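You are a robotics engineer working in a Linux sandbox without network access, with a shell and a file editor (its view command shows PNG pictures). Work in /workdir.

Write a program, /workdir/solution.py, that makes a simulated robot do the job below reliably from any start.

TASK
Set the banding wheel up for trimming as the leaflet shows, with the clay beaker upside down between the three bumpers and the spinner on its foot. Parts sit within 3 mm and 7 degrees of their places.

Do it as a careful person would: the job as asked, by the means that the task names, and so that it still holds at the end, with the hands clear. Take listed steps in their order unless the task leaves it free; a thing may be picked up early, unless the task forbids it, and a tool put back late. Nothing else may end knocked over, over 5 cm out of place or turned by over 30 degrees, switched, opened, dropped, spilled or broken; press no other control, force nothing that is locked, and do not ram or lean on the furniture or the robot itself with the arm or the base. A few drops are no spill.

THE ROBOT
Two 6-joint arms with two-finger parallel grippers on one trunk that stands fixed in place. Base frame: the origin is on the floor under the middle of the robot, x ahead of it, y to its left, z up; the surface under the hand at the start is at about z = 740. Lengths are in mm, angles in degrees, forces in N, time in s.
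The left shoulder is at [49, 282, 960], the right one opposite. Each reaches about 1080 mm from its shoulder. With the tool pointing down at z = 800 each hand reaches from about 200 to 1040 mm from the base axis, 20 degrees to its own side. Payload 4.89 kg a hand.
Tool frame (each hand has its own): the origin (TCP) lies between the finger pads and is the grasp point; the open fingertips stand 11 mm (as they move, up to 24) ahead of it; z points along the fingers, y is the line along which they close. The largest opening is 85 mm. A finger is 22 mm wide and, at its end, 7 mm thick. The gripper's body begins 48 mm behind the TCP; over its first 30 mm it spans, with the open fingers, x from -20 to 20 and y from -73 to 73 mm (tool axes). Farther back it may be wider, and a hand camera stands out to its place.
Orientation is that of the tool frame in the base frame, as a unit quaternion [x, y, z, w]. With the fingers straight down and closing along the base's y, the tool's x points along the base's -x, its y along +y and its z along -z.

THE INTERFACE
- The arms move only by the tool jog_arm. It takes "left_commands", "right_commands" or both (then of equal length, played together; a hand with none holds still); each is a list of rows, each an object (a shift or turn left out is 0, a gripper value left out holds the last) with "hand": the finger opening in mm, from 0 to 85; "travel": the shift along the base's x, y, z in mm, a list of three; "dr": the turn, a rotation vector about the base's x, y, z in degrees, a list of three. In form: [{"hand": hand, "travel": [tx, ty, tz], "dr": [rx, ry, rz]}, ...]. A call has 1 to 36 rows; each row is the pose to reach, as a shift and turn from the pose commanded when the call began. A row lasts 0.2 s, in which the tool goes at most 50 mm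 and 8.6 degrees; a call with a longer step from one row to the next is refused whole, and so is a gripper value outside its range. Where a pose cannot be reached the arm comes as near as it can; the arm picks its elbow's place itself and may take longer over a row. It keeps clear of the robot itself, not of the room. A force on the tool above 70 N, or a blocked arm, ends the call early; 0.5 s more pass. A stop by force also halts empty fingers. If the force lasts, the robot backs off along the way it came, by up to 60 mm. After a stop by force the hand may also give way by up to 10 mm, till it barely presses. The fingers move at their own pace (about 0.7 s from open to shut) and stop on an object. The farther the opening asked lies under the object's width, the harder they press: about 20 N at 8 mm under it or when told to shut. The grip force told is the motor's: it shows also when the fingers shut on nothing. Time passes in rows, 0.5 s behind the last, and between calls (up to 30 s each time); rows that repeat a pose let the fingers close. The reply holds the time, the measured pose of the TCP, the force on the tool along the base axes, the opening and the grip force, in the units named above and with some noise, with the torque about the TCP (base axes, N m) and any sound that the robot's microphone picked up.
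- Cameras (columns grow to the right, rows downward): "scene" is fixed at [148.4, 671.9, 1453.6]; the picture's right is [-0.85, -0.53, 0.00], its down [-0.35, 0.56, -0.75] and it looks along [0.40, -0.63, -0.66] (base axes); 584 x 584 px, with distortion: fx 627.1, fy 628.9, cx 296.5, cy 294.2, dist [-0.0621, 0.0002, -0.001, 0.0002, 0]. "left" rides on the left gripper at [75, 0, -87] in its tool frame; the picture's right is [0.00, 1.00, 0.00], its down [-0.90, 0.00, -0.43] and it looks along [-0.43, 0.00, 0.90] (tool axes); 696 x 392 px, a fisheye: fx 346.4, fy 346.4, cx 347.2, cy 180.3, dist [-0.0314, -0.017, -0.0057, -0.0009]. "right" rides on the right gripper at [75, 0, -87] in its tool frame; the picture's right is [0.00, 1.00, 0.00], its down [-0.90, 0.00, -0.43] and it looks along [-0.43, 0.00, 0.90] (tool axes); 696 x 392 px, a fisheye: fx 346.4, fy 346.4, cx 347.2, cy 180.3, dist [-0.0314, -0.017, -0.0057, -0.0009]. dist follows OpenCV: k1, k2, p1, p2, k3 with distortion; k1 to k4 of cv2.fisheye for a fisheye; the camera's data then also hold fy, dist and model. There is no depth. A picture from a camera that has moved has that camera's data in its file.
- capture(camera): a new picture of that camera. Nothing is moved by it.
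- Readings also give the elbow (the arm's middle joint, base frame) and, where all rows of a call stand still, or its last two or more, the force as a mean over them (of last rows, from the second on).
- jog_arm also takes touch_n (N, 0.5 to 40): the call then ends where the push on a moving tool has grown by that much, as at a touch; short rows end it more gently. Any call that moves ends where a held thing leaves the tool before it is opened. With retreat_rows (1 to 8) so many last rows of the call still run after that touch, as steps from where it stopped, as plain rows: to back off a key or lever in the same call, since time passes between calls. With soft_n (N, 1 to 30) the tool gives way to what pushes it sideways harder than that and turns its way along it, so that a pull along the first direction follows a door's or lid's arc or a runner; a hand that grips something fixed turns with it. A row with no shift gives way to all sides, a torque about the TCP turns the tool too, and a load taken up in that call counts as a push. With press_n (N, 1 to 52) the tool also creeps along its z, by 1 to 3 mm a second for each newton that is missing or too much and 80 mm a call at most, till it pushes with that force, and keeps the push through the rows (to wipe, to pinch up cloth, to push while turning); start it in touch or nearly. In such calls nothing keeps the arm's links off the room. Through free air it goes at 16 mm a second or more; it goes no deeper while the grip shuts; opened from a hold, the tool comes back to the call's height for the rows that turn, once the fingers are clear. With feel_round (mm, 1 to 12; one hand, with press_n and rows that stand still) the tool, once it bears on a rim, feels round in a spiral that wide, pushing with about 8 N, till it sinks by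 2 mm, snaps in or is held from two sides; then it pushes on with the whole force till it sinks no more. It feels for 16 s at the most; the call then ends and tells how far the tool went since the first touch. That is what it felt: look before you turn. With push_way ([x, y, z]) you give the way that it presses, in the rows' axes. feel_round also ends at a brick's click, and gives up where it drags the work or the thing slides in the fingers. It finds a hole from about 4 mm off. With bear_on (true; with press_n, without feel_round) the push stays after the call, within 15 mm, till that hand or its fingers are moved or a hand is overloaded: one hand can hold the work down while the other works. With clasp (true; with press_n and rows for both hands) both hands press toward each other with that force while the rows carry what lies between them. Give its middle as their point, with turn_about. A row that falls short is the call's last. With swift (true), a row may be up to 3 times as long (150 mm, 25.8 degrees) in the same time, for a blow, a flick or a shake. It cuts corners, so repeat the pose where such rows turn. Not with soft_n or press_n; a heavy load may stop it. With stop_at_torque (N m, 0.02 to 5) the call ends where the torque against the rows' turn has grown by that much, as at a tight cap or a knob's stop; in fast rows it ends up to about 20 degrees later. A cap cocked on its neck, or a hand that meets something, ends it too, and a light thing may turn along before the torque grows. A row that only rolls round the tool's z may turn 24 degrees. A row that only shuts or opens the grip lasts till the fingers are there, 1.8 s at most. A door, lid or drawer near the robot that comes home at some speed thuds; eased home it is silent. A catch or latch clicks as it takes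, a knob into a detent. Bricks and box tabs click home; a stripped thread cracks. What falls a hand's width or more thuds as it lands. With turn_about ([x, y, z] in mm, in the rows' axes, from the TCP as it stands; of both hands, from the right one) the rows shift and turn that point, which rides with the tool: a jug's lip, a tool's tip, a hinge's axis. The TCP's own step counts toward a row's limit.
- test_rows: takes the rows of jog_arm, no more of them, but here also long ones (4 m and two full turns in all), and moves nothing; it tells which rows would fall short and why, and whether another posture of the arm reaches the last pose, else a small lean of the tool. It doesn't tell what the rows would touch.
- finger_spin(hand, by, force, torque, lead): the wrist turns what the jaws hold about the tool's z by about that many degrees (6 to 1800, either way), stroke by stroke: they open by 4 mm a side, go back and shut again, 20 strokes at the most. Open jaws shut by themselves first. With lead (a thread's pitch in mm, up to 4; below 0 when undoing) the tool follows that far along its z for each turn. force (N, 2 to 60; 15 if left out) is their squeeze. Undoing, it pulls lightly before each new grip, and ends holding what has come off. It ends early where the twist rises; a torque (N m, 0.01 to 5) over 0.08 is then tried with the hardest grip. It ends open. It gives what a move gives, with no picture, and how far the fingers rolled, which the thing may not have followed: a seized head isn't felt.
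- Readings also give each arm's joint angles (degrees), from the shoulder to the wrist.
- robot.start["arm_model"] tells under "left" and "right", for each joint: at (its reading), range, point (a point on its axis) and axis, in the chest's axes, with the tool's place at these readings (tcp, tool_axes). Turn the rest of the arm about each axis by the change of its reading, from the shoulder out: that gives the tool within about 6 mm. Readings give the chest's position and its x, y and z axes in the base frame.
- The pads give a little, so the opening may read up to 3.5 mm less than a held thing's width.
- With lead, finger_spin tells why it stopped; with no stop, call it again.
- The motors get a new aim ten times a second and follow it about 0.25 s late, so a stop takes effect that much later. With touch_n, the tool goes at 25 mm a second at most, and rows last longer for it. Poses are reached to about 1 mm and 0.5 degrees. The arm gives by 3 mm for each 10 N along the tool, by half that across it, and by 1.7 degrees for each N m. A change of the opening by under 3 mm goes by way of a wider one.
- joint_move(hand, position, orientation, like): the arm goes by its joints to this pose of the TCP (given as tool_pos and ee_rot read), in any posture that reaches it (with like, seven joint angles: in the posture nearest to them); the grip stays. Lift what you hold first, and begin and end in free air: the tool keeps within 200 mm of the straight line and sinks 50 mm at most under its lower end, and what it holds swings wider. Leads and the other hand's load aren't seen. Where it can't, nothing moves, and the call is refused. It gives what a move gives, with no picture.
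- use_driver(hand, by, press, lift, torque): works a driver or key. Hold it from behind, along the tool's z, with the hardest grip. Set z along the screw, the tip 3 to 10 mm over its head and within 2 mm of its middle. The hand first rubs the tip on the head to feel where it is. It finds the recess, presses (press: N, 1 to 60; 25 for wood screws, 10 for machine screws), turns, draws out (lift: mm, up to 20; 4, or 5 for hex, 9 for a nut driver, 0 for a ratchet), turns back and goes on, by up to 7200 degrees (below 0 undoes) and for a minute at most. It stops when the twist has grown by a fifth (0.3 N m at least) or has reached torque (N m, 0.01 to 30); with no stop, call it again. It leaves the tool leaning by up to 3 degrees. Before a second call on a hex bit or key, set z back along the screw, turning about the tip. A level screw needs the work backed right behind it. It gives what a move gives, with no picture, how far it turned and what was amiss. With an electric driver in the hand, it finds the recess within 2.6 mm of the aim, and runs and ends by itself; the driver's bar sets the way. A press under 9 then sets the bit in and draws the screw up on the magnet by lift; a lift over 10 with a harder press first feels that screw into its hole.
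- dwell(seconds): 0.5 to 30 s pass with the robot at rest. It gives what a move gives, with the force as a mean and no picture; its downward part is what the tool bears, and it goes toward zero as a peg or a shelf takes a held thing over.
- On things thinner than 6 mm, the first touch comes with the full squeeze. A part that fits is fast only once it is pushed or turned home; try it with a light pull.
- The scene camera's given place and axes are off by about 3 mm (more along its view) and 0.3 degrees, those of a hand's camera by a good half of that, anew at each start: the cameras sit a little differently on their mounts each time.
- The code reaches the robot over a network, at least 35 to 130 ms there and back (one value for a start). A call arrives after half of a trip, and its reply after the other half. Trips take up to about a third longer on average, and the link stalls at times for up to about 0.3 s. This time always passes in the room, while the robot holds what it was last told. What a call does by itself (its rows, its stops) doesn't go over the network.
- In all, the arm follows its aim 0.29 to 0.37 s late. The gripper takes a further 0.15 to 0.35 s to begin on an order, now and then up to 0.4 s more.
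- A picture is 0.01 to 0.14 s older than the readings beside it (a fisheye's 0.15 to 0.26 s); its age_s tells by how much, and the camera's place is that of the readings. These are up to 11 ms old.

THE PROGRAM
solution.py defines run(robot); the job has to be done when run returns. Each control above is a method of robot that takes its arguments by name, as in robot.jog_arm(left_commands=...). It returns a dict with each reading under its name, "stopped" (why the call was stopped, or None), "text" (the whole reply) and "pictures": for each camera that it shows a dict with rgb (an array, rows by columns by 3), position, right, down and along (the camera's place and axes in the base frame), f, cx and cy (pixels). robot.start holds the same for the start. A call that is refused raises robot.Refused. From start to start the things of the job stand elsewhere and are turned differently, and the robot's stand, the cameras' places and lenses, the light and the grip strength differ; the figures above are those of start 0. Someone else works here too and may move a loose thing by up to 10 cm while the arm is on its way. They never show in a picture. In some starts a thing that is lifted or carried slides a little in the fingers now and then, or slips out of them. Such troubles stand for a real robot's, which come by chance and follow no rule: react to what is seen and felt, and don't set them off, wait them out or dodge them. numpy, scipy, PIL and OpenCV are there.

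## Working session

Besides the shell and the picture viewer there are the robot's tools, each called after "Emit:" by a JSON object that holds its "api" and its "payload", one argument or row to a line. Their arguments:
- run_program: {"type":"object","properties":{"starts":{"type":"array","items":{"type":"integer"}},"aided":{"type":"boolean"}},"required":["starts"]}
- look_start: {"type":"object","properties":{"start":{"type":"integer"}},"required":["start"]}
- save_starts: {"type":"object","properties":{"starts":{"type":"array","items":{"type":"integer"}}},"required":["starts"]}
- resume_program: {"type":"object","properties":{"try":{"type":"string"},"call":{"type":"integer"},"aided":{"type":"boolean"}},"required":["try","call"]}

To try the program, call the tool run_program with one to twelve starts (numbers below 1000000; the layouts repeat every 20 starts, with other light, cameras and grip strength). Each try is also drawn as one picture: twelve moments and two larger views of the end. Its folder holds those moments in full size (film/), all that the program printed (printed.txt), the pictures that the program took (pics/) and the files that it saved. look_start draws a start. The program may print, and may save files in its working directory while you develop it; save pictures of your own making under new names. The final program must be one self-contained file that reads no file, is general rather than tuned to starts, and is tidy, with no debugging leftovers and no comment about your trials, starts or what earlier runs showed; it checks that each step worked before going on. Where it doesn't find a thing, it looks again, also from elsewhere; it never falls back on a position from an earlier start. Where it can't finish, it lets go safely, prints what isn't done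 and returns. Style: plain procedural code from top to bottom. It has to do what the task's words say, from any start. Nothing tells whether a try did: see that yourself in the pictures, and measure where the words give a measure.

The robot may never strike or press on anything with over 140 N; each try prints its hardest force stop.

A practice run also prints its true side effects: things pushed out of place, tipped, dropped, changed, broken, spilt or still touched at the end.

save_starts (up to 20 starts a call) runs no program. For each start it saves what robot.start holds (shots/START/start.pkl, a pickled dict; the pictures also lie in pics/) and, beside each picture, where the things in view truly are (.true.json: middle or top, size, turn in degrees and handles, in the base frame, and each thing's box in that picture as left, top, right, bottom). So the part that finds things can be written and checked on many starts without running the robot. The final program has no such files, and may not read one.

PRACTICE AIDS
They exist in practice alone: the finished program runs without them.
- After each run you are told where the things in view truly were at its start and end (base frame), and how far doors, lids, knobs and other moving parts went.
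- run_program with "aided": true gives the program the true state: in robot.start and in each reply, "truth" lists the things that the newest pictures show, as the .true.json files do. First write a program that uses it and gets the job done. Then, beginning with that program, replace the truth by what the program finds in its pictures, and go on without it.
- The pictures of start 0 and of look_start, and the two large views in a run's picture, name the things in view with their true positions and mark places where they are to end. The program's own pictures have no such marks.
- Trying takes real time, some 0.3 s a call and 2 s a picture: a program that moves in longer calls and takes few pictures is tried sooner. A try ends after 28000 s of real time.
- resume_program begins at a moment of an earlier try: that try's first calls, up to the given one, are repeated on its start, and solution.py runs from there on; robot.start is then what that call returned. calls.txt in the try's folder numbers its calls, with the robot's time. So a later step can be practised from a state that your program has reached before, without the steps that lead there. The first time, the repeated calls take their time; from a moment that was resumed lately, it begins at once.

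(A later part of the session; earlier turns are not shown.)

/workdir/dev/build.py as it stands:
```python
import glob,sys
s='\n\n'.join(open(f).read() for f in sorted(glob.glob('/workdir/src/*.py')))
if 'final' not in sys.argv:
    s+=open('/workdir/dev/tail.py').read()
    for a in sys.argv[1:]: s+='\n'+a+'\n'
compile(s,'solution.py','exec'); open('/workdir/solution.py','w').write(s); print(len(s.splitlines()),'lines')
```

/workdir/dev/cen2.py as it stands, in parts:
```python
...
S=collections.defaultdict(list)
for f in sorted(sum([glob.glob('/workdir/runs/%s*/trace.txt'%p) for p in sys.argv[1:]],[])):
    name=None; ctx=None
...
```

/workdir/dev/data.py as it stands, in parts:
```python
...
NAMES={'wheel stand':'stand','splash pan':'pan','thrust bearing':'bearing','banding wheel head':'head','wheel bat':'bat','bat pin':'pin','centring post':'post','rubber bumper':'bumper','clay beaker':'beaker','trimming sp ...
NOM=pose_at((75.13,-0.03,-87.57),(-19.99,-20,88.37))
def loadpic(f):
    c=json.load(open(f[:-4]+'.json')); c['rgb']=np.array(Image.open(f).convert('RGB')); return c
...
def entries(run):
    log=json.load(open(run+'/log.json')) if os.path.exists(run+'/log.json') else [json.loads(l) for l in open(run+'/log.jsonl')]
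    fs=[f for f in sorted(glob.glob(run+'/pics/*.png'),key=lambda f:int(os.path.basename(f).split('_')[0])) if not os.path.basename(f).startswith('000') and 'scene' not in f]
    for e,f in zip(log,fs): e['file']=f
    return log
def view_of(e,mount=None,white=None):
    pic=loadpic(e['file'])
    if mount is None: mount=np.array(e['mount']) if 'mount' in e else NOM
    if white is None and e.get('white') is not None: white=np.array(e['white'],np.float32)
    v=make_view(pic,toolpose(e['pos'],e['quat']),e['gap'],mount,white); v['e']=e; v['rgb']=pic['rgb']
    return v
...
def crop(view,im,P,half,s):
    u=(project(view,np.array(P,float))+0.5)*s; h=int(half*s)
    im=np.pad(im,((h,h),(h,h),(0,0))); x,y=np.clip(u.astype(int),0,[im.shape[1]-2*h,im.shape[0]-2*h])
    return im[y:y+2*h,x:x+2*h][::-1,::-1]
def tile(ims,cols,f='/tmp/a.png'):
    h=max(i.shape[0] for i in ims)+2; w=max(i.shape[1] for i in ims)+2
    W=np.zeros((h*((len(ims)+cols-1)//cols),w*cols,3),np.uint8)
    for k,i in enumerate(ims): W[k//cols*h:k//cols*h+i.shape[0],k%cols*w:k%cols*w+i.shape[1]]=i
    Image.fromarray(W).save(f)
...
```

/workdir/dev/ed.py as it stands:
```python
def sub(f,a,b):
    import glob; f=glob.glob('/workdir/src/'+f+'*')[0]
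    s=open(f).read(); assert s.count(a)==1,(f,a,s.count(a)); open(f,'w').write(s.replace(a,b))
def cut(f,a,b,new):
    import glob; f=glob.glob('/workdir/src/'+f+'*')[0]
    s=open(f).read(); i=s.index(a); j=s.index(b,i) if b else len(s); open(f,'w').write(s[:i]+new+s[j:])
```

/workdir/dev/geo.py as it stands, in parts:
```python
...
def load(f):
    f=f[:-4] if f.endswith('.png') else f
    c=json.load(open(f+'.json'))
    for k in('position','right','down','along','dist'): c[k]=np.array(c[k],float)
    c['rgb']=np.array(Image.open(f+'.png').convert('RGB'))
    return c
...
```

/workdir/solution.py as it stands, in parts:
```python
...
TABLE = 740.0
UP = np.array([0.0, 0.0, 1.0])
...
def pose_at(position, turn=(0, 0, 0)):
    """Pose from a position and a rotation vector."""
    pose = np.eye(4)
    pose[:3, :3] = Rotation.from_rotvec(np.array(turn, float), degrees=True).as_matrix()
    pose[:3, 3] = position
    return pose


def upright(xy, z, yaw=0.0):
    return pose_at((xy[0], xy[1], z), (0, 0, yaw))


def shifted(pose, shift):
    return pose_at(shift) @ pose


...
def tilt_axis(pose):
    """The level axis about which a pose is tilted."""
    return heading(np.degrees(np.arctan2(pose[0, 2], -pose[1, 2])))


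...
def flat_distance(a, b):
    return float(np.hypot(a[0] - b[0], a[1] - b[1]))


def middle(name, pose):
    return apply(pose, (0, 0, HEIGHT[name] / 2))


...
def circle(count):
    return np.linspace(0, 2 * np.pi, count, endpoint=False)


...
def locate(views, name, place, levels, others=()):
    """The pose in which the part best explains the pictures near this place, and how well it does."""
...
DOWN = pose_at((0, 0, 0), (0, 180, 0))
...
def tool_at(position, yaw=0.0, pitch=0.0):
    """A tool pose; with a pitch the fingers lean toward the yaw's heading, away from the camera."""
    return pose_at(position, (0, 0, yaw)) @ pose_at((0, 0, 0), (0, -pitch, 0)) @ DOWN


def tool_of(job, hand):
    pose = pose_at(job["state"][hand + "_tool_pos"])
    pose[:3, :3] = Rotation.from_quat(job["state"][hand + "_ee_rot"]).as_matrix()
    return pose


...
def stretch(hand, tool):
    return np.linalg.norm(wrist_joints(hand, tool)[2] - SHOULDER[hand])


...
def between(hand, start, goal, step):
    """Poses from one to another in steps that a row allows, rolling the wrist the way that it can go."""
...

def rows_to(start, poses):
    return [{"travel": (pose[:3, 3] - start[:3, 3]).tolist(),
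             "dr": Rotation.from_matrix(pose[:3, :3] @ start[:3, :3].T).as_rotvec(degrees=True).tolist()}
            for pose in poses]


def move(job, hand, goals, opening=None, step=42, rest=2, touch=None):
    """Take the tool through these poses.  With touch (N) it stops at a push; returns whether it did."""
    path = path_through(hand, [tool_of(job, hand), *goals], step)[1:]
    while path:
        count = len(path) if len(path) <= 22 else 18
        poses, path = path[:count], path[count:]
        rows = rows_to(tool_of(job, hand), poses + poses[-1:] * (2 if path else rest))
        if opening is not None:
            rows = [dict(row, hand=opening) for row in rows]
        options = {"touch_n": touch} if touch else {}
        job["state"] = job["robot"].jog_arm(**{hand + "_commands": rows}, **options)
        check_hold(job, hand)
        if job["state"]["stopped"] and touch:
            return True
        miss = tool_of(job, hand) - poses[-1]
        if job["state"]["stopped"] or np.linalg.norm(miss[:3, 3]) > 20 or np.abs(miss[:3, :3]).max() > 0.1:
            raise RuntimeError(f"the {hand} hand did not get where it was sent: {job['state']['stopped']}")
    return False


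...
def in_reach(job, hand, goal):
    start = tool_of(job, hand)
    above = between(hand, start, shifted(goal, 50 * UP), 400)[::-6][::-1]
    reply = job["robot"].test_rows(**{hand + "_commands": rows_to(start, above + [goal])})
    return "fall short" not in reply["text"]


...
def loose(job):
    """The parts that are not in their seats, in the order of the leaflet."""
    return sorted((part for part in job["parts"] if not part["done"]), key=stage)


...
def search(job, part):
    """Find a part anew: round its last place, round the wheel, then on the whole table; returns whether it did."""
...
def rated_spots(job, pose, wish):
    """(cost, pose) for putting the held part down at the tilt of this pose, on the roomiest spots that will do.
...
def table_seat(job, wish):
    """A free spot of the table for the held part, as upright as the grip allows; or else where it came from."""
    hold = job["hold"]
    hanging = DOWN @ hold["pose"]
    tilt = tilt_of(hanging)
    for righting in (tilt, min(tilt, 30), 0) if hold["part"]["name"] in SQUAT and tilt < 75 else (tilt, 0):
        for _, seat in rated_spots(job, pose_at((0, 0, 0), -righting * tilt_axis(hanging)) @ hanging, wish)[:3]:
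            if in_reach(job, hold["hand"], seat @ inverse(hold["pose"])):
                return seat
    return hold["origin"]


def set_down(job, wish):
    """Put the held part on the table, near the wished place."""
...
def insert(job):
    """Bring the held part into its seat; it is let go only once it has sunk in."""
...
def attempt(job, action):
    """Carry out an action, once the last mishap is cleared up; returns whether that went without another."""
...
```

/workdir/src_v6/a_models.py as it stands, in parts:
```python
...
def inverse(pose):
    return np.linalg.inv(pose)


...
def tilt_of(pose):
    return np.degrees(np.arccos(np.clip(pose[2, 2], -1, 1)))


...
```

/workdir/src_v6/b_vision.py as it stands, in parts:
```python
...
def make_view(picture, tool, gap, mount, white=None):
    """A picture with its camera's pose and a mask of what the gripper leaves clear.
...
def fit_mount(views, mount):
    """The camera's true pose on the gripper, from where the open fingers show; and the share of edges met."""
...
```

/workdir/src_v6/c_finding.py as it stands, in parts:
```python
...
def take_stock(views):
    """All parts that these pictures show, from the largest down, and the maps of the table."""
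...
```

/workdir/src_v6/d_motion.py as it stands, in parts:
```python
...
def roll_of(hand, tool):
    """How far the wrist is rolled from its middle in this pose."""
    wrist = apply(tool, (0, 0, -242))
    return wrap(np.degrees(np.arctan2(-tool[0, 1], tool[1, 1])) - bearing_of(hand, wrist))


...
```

View /workdir/runs/033_start217/film.png

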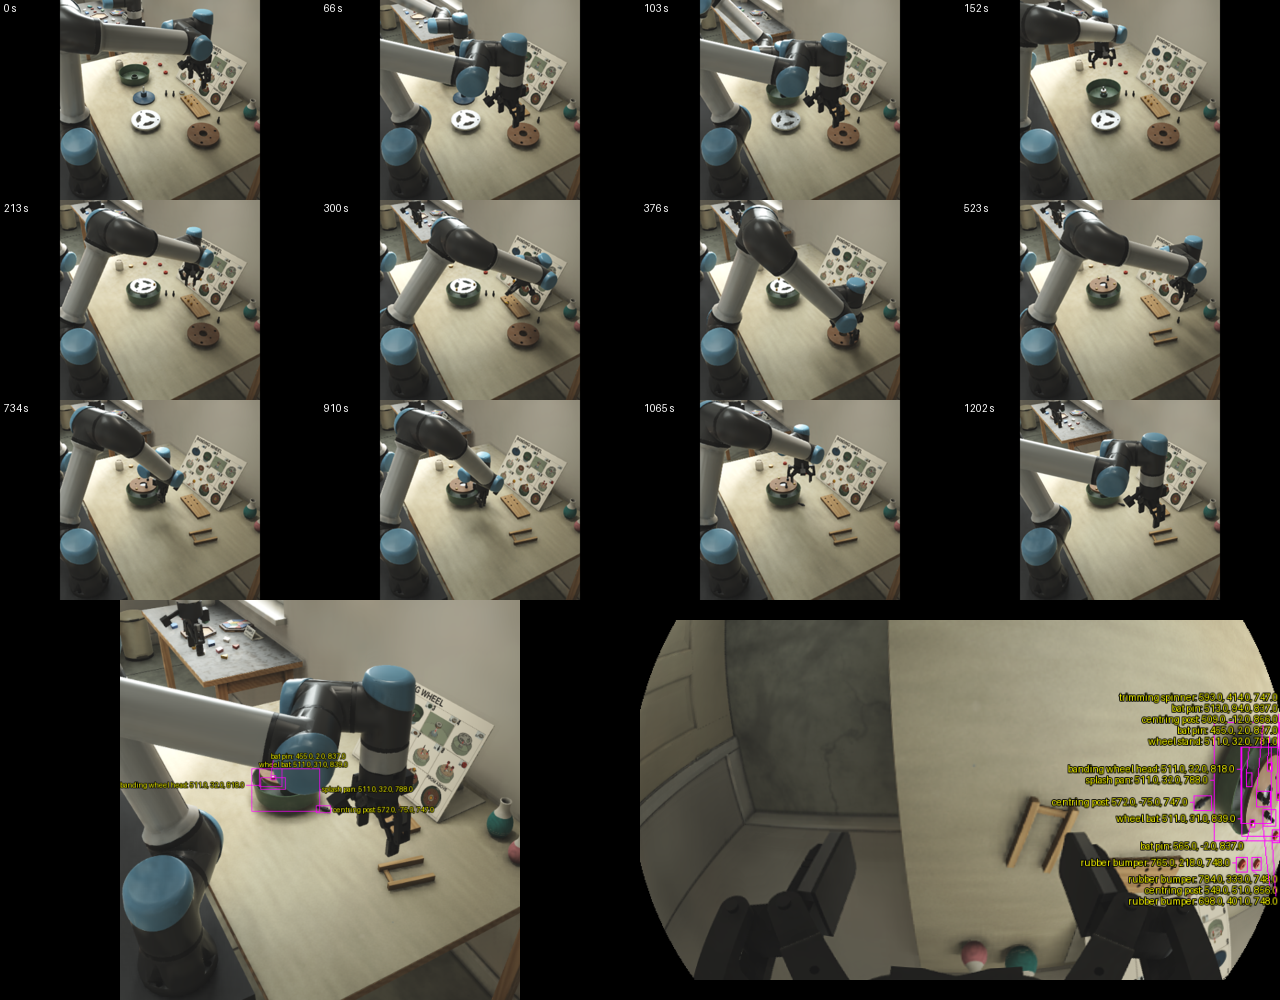

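```bash
cd /workdir/dev && cat > t.py <<'EOF'
from data import *
run='/workdir/runs/033_start217'
fs=[f for f in sorted(glob.glob(run+'/pics/*.png'),key=lambda f:int(os.path.basename(f).split('_')[0])) if not os.path.basename(f).startswith('000') and 'scene' not in f]
print(len(fs),[os.path.basename(f) for f in fs[:14]],[os.path.basename(f) for f in fs[-10:]])
def shot(f,gap=85):
    p=loadpic(f); c=np.eye(4); c[:3]=np.array([p[k] for k in ('right','down','along','position')]).T
    return p,c@inverse(NOM),gap
M={};W={};V=[]
for h in('right','left'):
    S=[shot(f) for f in fs[:12] if h in f]
    v=[make_view(*s,NOM) for s in S]; M[h]=fit_mount(v,NOM)[0]; W[h]=np.median([x['white'] for x in v],0)
    V+=[make_view(*s,M[h]) for s in S]
parts,maps=take_stock(V)
pickle.dump((parts,maps,M,W),open('/tmp/s217.pkl','wb'))
ims=[]
for f in fs[-9:]:
    p,T,_=shot(f); print(os.path.basename(f),T[:3,3],'z',T[:3,2],'roll',round(roll_of('right',T)),'lean',round(180-tilt_of(T))); ims.append(p['rgb'])
tile(ims[1:7],2)
EOF
python3 t.py
```

```text
182 ['003_right.png', '006_right.png', '008_right.png', '010_right.png', '013_right.png', '015_right.png', '019_left.png', '021_left.png', '023_left.png', '026_left.png', '028_left.png', '030_left.png', '036_left.png', '040_left.png'] ['690_right.png', '694_right.png', '697_right.png', '699_right.png', '704_right.png', '706_right.png', '709_right.png', '715_right.png', '725_right.png', '729_right.png']
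694_right.png [574.36 -64.57 876.42] z [ 0. -0. -1.] roll 44 lean 0
697_right.png [512.78  31.59 962.81] z [-0.  0. -1.] roll -45 lean 0
699_right.png [510.53  33.84 963.31] z [ 0.  0. -1.] roll 45 lean 1
704_right.png [574.36 -78.97 794.09] z [ 0.  0. -1.] roll 101 lean 0
706_right.png [573.89 -77.92 766.2 ] z [ 0.  0. -1.] roll 102 lean 0
709_right.png [574.3  -78.21 790.6 ] z [ 0.  0. -1.] roll 102 lean 1
715_right.png [575.33 -76.81 789.41] z [ 0.  0. -1.] roll 102 lean 0
725_right.png [579.65 -77.76 856.57] z [-0.01 -0.   -1.  ] roll -44 lean 1
729_right.png [575.41 -64.21 875.75] z [-0.  0. -1.] roll 45 lean 0
```

View /tmp/a.png

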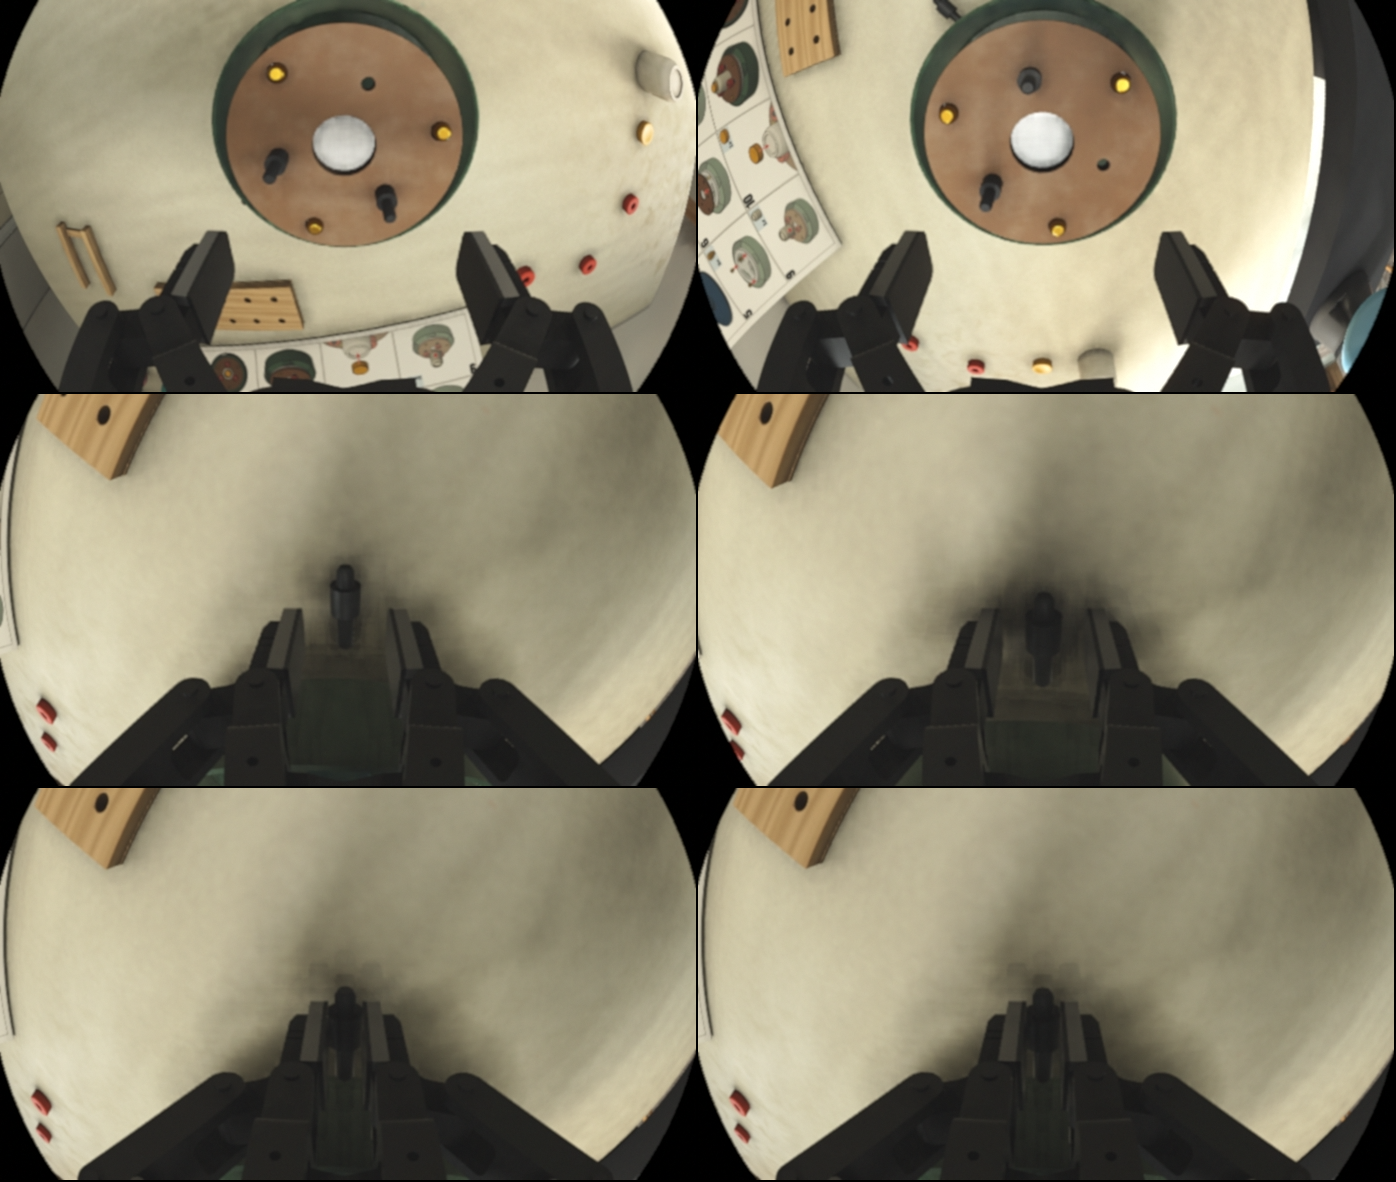

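```bash
cd /workdir/dev && cat > t.py <<'EOF'
from data import *
parts,maps,M,W=pickle.load(open('/tmp/s217.pkl','rb'))
def P(n): return [p for p in parts if p['name']==n]
st=P('stand')[0]['pose']
for p in parts: p['done']=p['name'] in('stand','pan','bearing','head','pin','bat')
for n,z in(('pan',20),('bearing',50),('head',62),('bat',94)): P(n)[0]['pose']=shifted(st,z*UP)
for p,xy in zip(P('pin'),[(565,-2),(455,2),(513,94)]): p['pose']=upright(xy,825)
for p,xy in zip(P('post'),[(509,-12),(549,51)]): p['pose']=upright(xy,835); p['done']=True
post=P('post')[2]
def shot(f,gap=85):
    p=loadpic(f); c=np.eye(4); c[:3]=np.array([p[k] for k in ('right','down','along','position')]).T
    return p,c@inverse(NOM),gap
run='/workdir/runs/033_start217/pics/'
v=make_view(*shot(run+'704_right.png',32),M['right'],W['right'])
post['pose'],post['score']=locate([v],'post',np.array([572,-75,747.]),[TABLE]); print(middle('post',post['pose']),tilt_of(post['pose']),post['score'])
T=shot(run+'706_right.png')[1]
job={'parts':parts,'maps':maps,'hand':'right','mount':M,'white':W,'setbacks':3}
held=inverse(T)@post['pose']; held=shifted(held,(0,-middle('post',held)[1],0))
job['hold']={'hand':'right','part':post,'pose':held,'gap':13,'origin':post['pose']}
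post['pose']=shot(run+'709_right.png')[1]@held
pickle.dump(job,open('/workdir/dev/job217.pkl','wb'))
hanging=DOWN@held; tilt=tilt_of(hanging)
for r in(tilt,0):
    R=rated_spots(job,pose_at((0,0,0),-r*tilt_axis(hanging))@hanging,post['pose'][:3,3]); print(r,len(R))
    for c,s in R[:8]:
        t=s@inverse(held); print('  ',round(c,1),t[:3,3],'roll',round(roll_of('right',t)),'lean',round(180-tilt_of(t)),'stretch',round(stretch('right',t)))
EOF
python3 t.py; cd ..; cat > /tmp/probe.py <<'EOF'

import pickle
def run(robot):
    job=pickle.load(open('/workdir/dev/job217.pkl','rb')); job.update(robot=robot,state=robot.start)
    print(robot.start['right_joint angles'],robot.start['right_tool_pos'],robot.start['left_tool_pos'])
    hold=job['hold']; hanging=DOWN@hold['pose']
    for c,s in rated_spots(job,hanging,hold['part']['pose'][:3,3])[:8]:
        goal=s@inverse(hold['pose']); start=tool_of(job,'right')
        above=between('right',start,shifted(goal,50*UP),400)[::-6][::-1]
        print(goal[:3,3].round(),len(above)+1,robot.test_rows(right_commands=rows_to(start,above+[goal]))['text'][:330])
EOF
python3 dev/build.py final; cat /tmp/probe.py >> solution.py
```

```text
[571.73 -73.77 747.  ] 90.0 0.5878260254859924
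90.1366372206231 0
0 84
   35.8 [ 602.31 -116.    766.22] roll -137 lean 0 stretch 510
   36.3 [ 602.31 -136.    766.22] roll -135 lean 0 stretch 500
   36.8 [ 602.31 -156.    766.22] roll -133 lean 0 stretch 491
   36.9 [ 564.   -217.69  766.22] roll -158 lean 0 stretch 429
   37.8 [ 600.   -155.38  766.22] roll -103 lean 0 stretch 489
   38.0 [ 564.   -222.31  766.22] roll 143 lean 0 stretch 428
   38.3 [ 562.31 -216.    766.22] roll -128 lean 0 stretch 428
   38.6 [ 597.69 -156.    766.22] roll -73 lean 0 stretch 486
1661 lines
```

Emit:
{"api": "resume_program", "payload": {
  "try": "033_start217",
  "call": 655
}}

```text
start 217: the program ran to its end; ended at 1162 s after 8 calls; force stops 0; side effects: bw post is still touched; picture: runs/034_start217/film.png
truly, at the start (base frame, mm): wheel stand middle [511.0, 32.0, 781.0], turned -133.0 degrees; splash pan middle [552.0, 257.0, 768.0], turned 0.0 degrees; thrust bearing middle [735.0, -35.0, 746.0], turned 12.0 degrees; banding wheel head middle [425.0, -171.0, 756.0], turned -3.0 degrees; wheel bat middle [626.0, -395.0, 763.0], turned -103.0 degrees; bat pin middle [715.0, -101.0, 758.0], turned -95.0 degrees; centring post middle [758.0, -350.0, 761.0], turned 81.0 degrees; rubber bumper middle [765.0, 218.0, 748.0], turned 124.0 degrees; bat pin middle [712.0, -136.0, 758.0], turned -95.0 degrees; centring post middle [638.0, -10.0, 761.0], turned 135.0 degrees; rubber bumper middle [784.0, 333.0, 748.0], turned -72.0 degrees; bat pin middle [709.0, -171.0, 758.0], turned -95.0 degrees; centring post middle [673.0, -37.0, 761.0], turned -22.0 degrees; rubber bumper middle [698.0, 401.0, 748.0], turned 105.0 degrees; clay beaker middle [510.0, 421.0, 773.0], turned -159.0 degrees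; trimming spinner middle [593.0, 414.0, 747.0], turned -88.0 degrees
truly, at the end (base frame, mm): wheel stand middle [511.0, 32.0, 781.0], turned -133.0 degrees; splash pan middle [511.0, 32.0, 788.0], turned -30.0 degrees; banding wheel head middle [511.0, 32.0, 818.0], turned -2.0 degrees; wheel bat middle [511.0, 31.0, 839.0], turned -2.0 degrees; bat pin middle [565.0, -2.0, 837.0], turned -127.0 degrees; centring post middle [572.0, -74.0, 771.0], turned -147.0 degrees; rubber bumper middle [765.0, 218.0, 748.0], turned 124.0 degrees; bat pin middle [455.0, 2.0, 837.0], turned -127.0 degrees; centring post middle [509.0, -12.0, 856.0], turned -2.0 degrees; rubber bumper middle [784.0, 333.0, 748.0], turned -72.0 degrees; bat pin middle [513.0, 94.0, 837.0], turned 141.0 degrees; centring post middle [549.0, 51.0, 856.0], turned -23.0 degrees; rubber bumper middle [698.0, 401.0, 748.0], turned 105.0 degrees; clay beaker middle [510.0, 421.0, 773.0], turned -159.0 degrees; trimming spinner middle [593.0, 414.0, 747.0], turned -88.0 degrees; parts board middle [729.0, -178.0, 747.0], turned -95.0 degrees
[21.0, 33.0, 0.0, 103.3, 136.4, 89.8, -102.1] [574.2, -78.3, 791.1] [428.8, 520.7, 1049.4]
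[ 602. -116.  766.] 7 right hand would fall short: row 5, 6, 7 (row 5: joint 6 at its end (1 is at the shoulder); short by 4.0 mm and 91.0 degrees; another posture of the arm reaches the last pose)
[ 602. -136.  766.] 7 right hand would fall short: row 5, 6, 7 (row 5: joint 6 at its end (1 is at the shoulder); short by 5.0 mm and 92.0 degrees; another posture of the arm reaches the last pose)
[ 602. -156.  766.] 7 right hand would fall short: row 5, 6, 7 (row 5: joint 6 at its end (1 is at the shoulder); short by 6.0 mm and 93.0 degrees; another posture of the arm reaches the last pose)
[ 564. -218.  766.] 8 right hand would fall short: row 5, 6, 7, 8 (row 5: joint 6 at its end (1 is at the shoulder); short by 9.0 mm and 110.0 degrees; another posture of the arm reaches the last pose)
[ 600. -155.  766.] 6 right hand would fall short: row 5, 6 (row 5: joint 6 at its end (1 is at the shoulder); short by 6.0 mm and 81.0 degrees; another posture of the arm reaches the last pose)
[ 564. -222.  766.] 2 every row is in reach
[ 562. -216.  766.] 7 right hand would fall short: row 5, 6, 7 (row 5: joint 6 at its end (1 is at the shoulder); short by 10.0 mm and 98.0 degrees; another posture of the arm reaches the last pose)
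[ 598. -156.  766.] 6 right hand would fall short: row 5, 6 (row 5: joint 6 at its end (1 is at the shoulder); short by 8.0 mm and 111.0 degrees; another posture of the arm reaches the last pose)
```

```bash
cd /workdir && python3 - <<'EOF'
import sys; sys.path.insert(0,'dev')
from ed import *
cut('d','def rows_to(start, poses):','def move(','''def rows_to(start, poses):
    """The rows that lead through these poses; a turn goes on the same way round past half a circle."""
    rows, last = [], np.zeros(3)
    for pose in poses:
        turn = Rotation.from_matrix(pose[:3, :3] @ start[:3, :3].T).as_rotvec(degrees=True)
        if np.linalg.norm(turn - last) > 180:
            turn = turn * (1 - 360 / np.linalg.norm(turn))
        rows.append({"travel": (pose[:3, 3] - start[:3, 3]).tolist(), "dr": turn.tolist()})
        last = turn
    return rows


''')
sub('f','''@ hanging, wish)[:3]:''','''@ hanging, wish)[:12]:''')
EOF
cat > /tmp/probe.py <<'EOF'

import pickle
def run(robot):
    job=pickle.load(open('/workdir/dev/job217.pkl','rb')); job.update(robot=robot,state=robot.start)
    hold=job['hold']; hanging=DOWN@hold['pose']
    print([in_reach(job,'right',s@inverse(hold['pose'])) for c,s in rated_spots(job,hanging,hold['part']['pose'][:3,3])[:8]])
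    for pitch in (0,35,-35):
        print(pitch,[(round(roll_of('right',t)),in_reach(job,'right',t)) for t in [tool_at((600,-200,800),y,pitch) for y in range(0,360,30)] if abs(roll_of('right',t))<160])
    job.update(surveyed=True,reviewed=False,upset=False)
    attempt(job,lambda job:set_down(job,hold['part']['pose'][:3,3]))
    for _ in range(5): attempt(job,next_step)
    print([p['name'] for p in loose(job)])
EOF
python3 dev/build.py final; cat /tmp/probe.py >> solution.py
```

```text
1667 lines
```

Emit:
{"api": "resume_program", "payload": {
  "try": "033_start217",
  "call": 655
}}

```text
start 217: the program ran to its end; ended at 1357 s after 147 calls; force stops 0; side effects: none; picture: runs/035_start217/film.png
truly, at the start (base frame, mm): wheel stand middle [511.0, 32.0, 781.0], turned -133.0 degrees; splash pan middle [552.0, 257.0, 768.0], turned 0.0 degrees; thrust bearing middle [735.0, -35.0, 746.0], turned 12.0 degrees; banding wheel head middle [425.0, -171.0, 756.0], turned -3.0 degrees; wheel bat middle [626.0, -395.0, 763.0], turned -103.0 degrees; bat pin middle [715.0, -101.0, 758.0], turned -95.0 degrees; centring post middle [758.0, -350.0, 761.0], turned 81.0 degrees; rubber bumper middle [765.0, 218.0, 748.0], turned 124.0 degrees; bat pin middle [712.0, -136.0, 758.0], turned -95.0 degrees; centring post middle [638.0, -10.0, 761.0], turned 135.0 degrees; rubber bumper middle [784.0, 333.0, 748.0], turned -72.0 degrees; bat pin middle [709.0, -171.0, 758.0], turned -95.0 degrees; centring post middle [673.0, -37.0, 761.0], turned -22.0 degrees; rubber bumper middle [698.0, 401.0, 748.0], turned 105.0 degrees; clay beaker middle [510.0, 421.0, 773.0], turned -159.0 degrees; trimming spinner middle [593.0, 414.0, 747.0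], turned -88.0 degrees
truly, at the end (base frame, mm): wheel stand middle [511.0, 32.0, 781.0], turned -133.0 degrees; splash pan middle [511.0, 32.0, 788.0], turned -30.0 degrees; banding wheel head middle [511.0, 32.0, 818.0], turned -2.0 degrees; wheel bat middle [511.0, 32.0, 839.0], turned -2.0 degrees; bat pin middle [564.0, -1.0, 837.0], turned -128.0 degrees; centring post middle [475.0, 54.0, 856.0], turned -83.0 degrees; rubber bumper middle [509.0, -12.0, 866.0], turned 91.0 degrees; bat pin middle [455.0, 2.0, 837.0], turned -127.0 degrees; centring post middle [510.0, -12.0, 856.0], turned -2.0 degrees; rubber bumper middle [550.0, 52.0, 866.0], turned -122.0 degrees; bat pin middle [513.0, 95.0, 837.0], turned 141.0 degrees; centring post middle [550.0, 52.0, 856.0], turned -24.0 degrees; rubber bumper middle [698.0, 401.0, 748.0], turned 105.0 degrees; clay beaker middle [510.0, 421.0, 773.0], turned -159.0 degrees; trimming spinner middle [593.0, 414.0, 747.0], turned -88.0 degrees; parts board middle [729.0, -178.0, 747.0], turned -95.0 degrees
[True, True, True, True, True, True, True, True]
0 [(-9, True), (21, True), (51, True), (81, True), (111, True), (141, True), (-159, True), (-129, True), (-99, True), (-69, True), (-39, True)]
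35 [(-12, True), (28, True), (64, True), (96, True), (123, True), (148, True), (-138, True), (-112, True), (-83, True), (-49, True)]
-35 [(-7, True), (17, True), (42, True), (68, True), (97, True), (131, True), (-152, True), (-116, True), (-84, True), (-57, True), (-32, True)]
['bumper', 'beaker', 'spinner']
```

```bash
cd /workdir && python3 dev/build.py final && rm -rf src_v7 && cp -r src src_v7 && cp solution.py final_v7.py && cd dev && cat > t.py <<'EOF'
from data import *
import re
n=0
for r in sorted(glob.glob('/workdir/runs/0[23]*')):
    if not os.path.exists(r+'/trace.txt') or not (os.path.exists(r+'/log.jsonl') or os.path.exists(r+'/log.json')): continue
    n+=1
    ev=[(float(l.split()[0]),re.search(r'the (\w+) slipped',l).group(1)) for l in open(r+'/trace.txt') if '!!' in l and 'slipped' in l]
    if not ev: continue
    L=entries(r)
    for t,name in ev:
        before=[e for e in L if e['clock']<=t and 'held' in e]
        idx=before[-1]['held']; t0=before[-1]['clock']
        after=[e for e in L if e['clock']>t]
        if not after: continue
        P=np.array(after[0]['parts'][idx][1]); m=middle(name,P); st=np.array(after[0]['parts'][0][1])[:3,3]
        known=[middle(name,np.array(p[1])) for i,p in enumerate(after[0]['parts']) if p[0]==name and i!=idx]
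        T=[x for e in after[:8] for x in (e['truth'] or []) if NAMES.get(x['name'])==name and all(flat_distance(x['centre'],k)>6 for k in known)]
        x=T[-1] if T else None
        print(r[-12:].replace('_start',' '),name,'+%.0fs'%(t-t0),'z%.0f r%.0f'%(m[2]-740,flat_distance(m,st)),'->',x and 'z%.0f r%.0f tilt %d moved %.0f'%(x['centre'][2]-740,flat_distance(x['centre'],st),x['tilt'],flat_distance(x['centre'],m)))
print(n,'runs')
EOF
python3 t.py
```

```text
1667 lines
/020 13 bearing +3s z105 r133 -> z21 r262 tilt 0 moved 129
s/020 6 pan +2s z126 r114 -> z28 r223 tilt 0 moved 110
/021 22 bumper +5s z161 r50 -> z8 r161 tilt 0 moved 120
/021 25 post +4s z144 r42 -> z7 r100 tilt 90 moved 77
/021 25 bat +2s z131 r132 -> z5 r243 tilt 0 moved 111
/021 37 bat +39s z90 r63 -> z23 r440 tilt 0 moved 501
026 101 pan +2s z126 r162 -> z28 r243 tilt 0 moved 81
026 134 bearing +30s z26 r1 -> None
027 125 bearing +3s z105 r54 -> z6 r280 tilt 180 moved 229
027 139 head +75s z16 r116 -> None
027 139 head +42s z40 r177 -> z16 r177 tilt 0 moved 1
027 156 bat +3s z129 r267 -> z23 r372 tilt 0 moved 105
031 139 bumper +3s z160 r243 -> z8 r320 tilt 0 moved 78
031 139 bumper +2s z160 r265 -> z8 r353 tilt 0 moved 88
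032 180 bearing +3s z99 r172 -> z21 r316 tilt 180 moved 146
032 180 spinner +4s z191 r14 -> z7 r133 tilt 0 moved 120
032 184 post +4s z114 r229 -> z7 r219 tilt 90 moved 29
032 185 head +2s z116 r300 -> z16 r388 tilt 0 moved 89
032 185 head +5s z112 r5 -> z76 r30 tilt 51 moved 27
032 186 post +23s z116 r44 -> z116 r44 tilt 0 moved 1
032 187 bearing +3s z103 r219 -> z6 r345 tilt 0 moved 126
64 runs
```

```bash
cd /workdir/dev && cat > t.py <<'EOF'
from data import *
ims=[]
for run in('032_start180','027_start125'):
    L=entries('/workdir/runs/'+run)
    for want in(0,180):
        C=[]
        for e in L:
            for t in e['truth'] or []:
                if 'bearing' in t['name'] and abs(t['tilt']-want)<5 and e['tag']=='pick' and 'held' not in e: C.append((np.linalg.norm(np.array(e['pos'])-t['centre']),e,t))
        C.sort(key=lambda c:c[0])
        for d,e,t in C[:2]:
            v=view_of(e); ims.append(crop(v,cv2.resize(v['rgb'],None,fx=2.2,fy=2.2,interpolation=cv2.INTER_CUBIC),t['centre'],60,2.2)); print(run,want,round(d))
tile(ims,4)
EOF
python3 t.py
```

```text
032_start180 0 21
032_start180 0 46
032_start180 180 21
032_start180 180 44
027_start125 0 22
027_start125 0 43
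027_start125 180 22
027_start125 180 44
```

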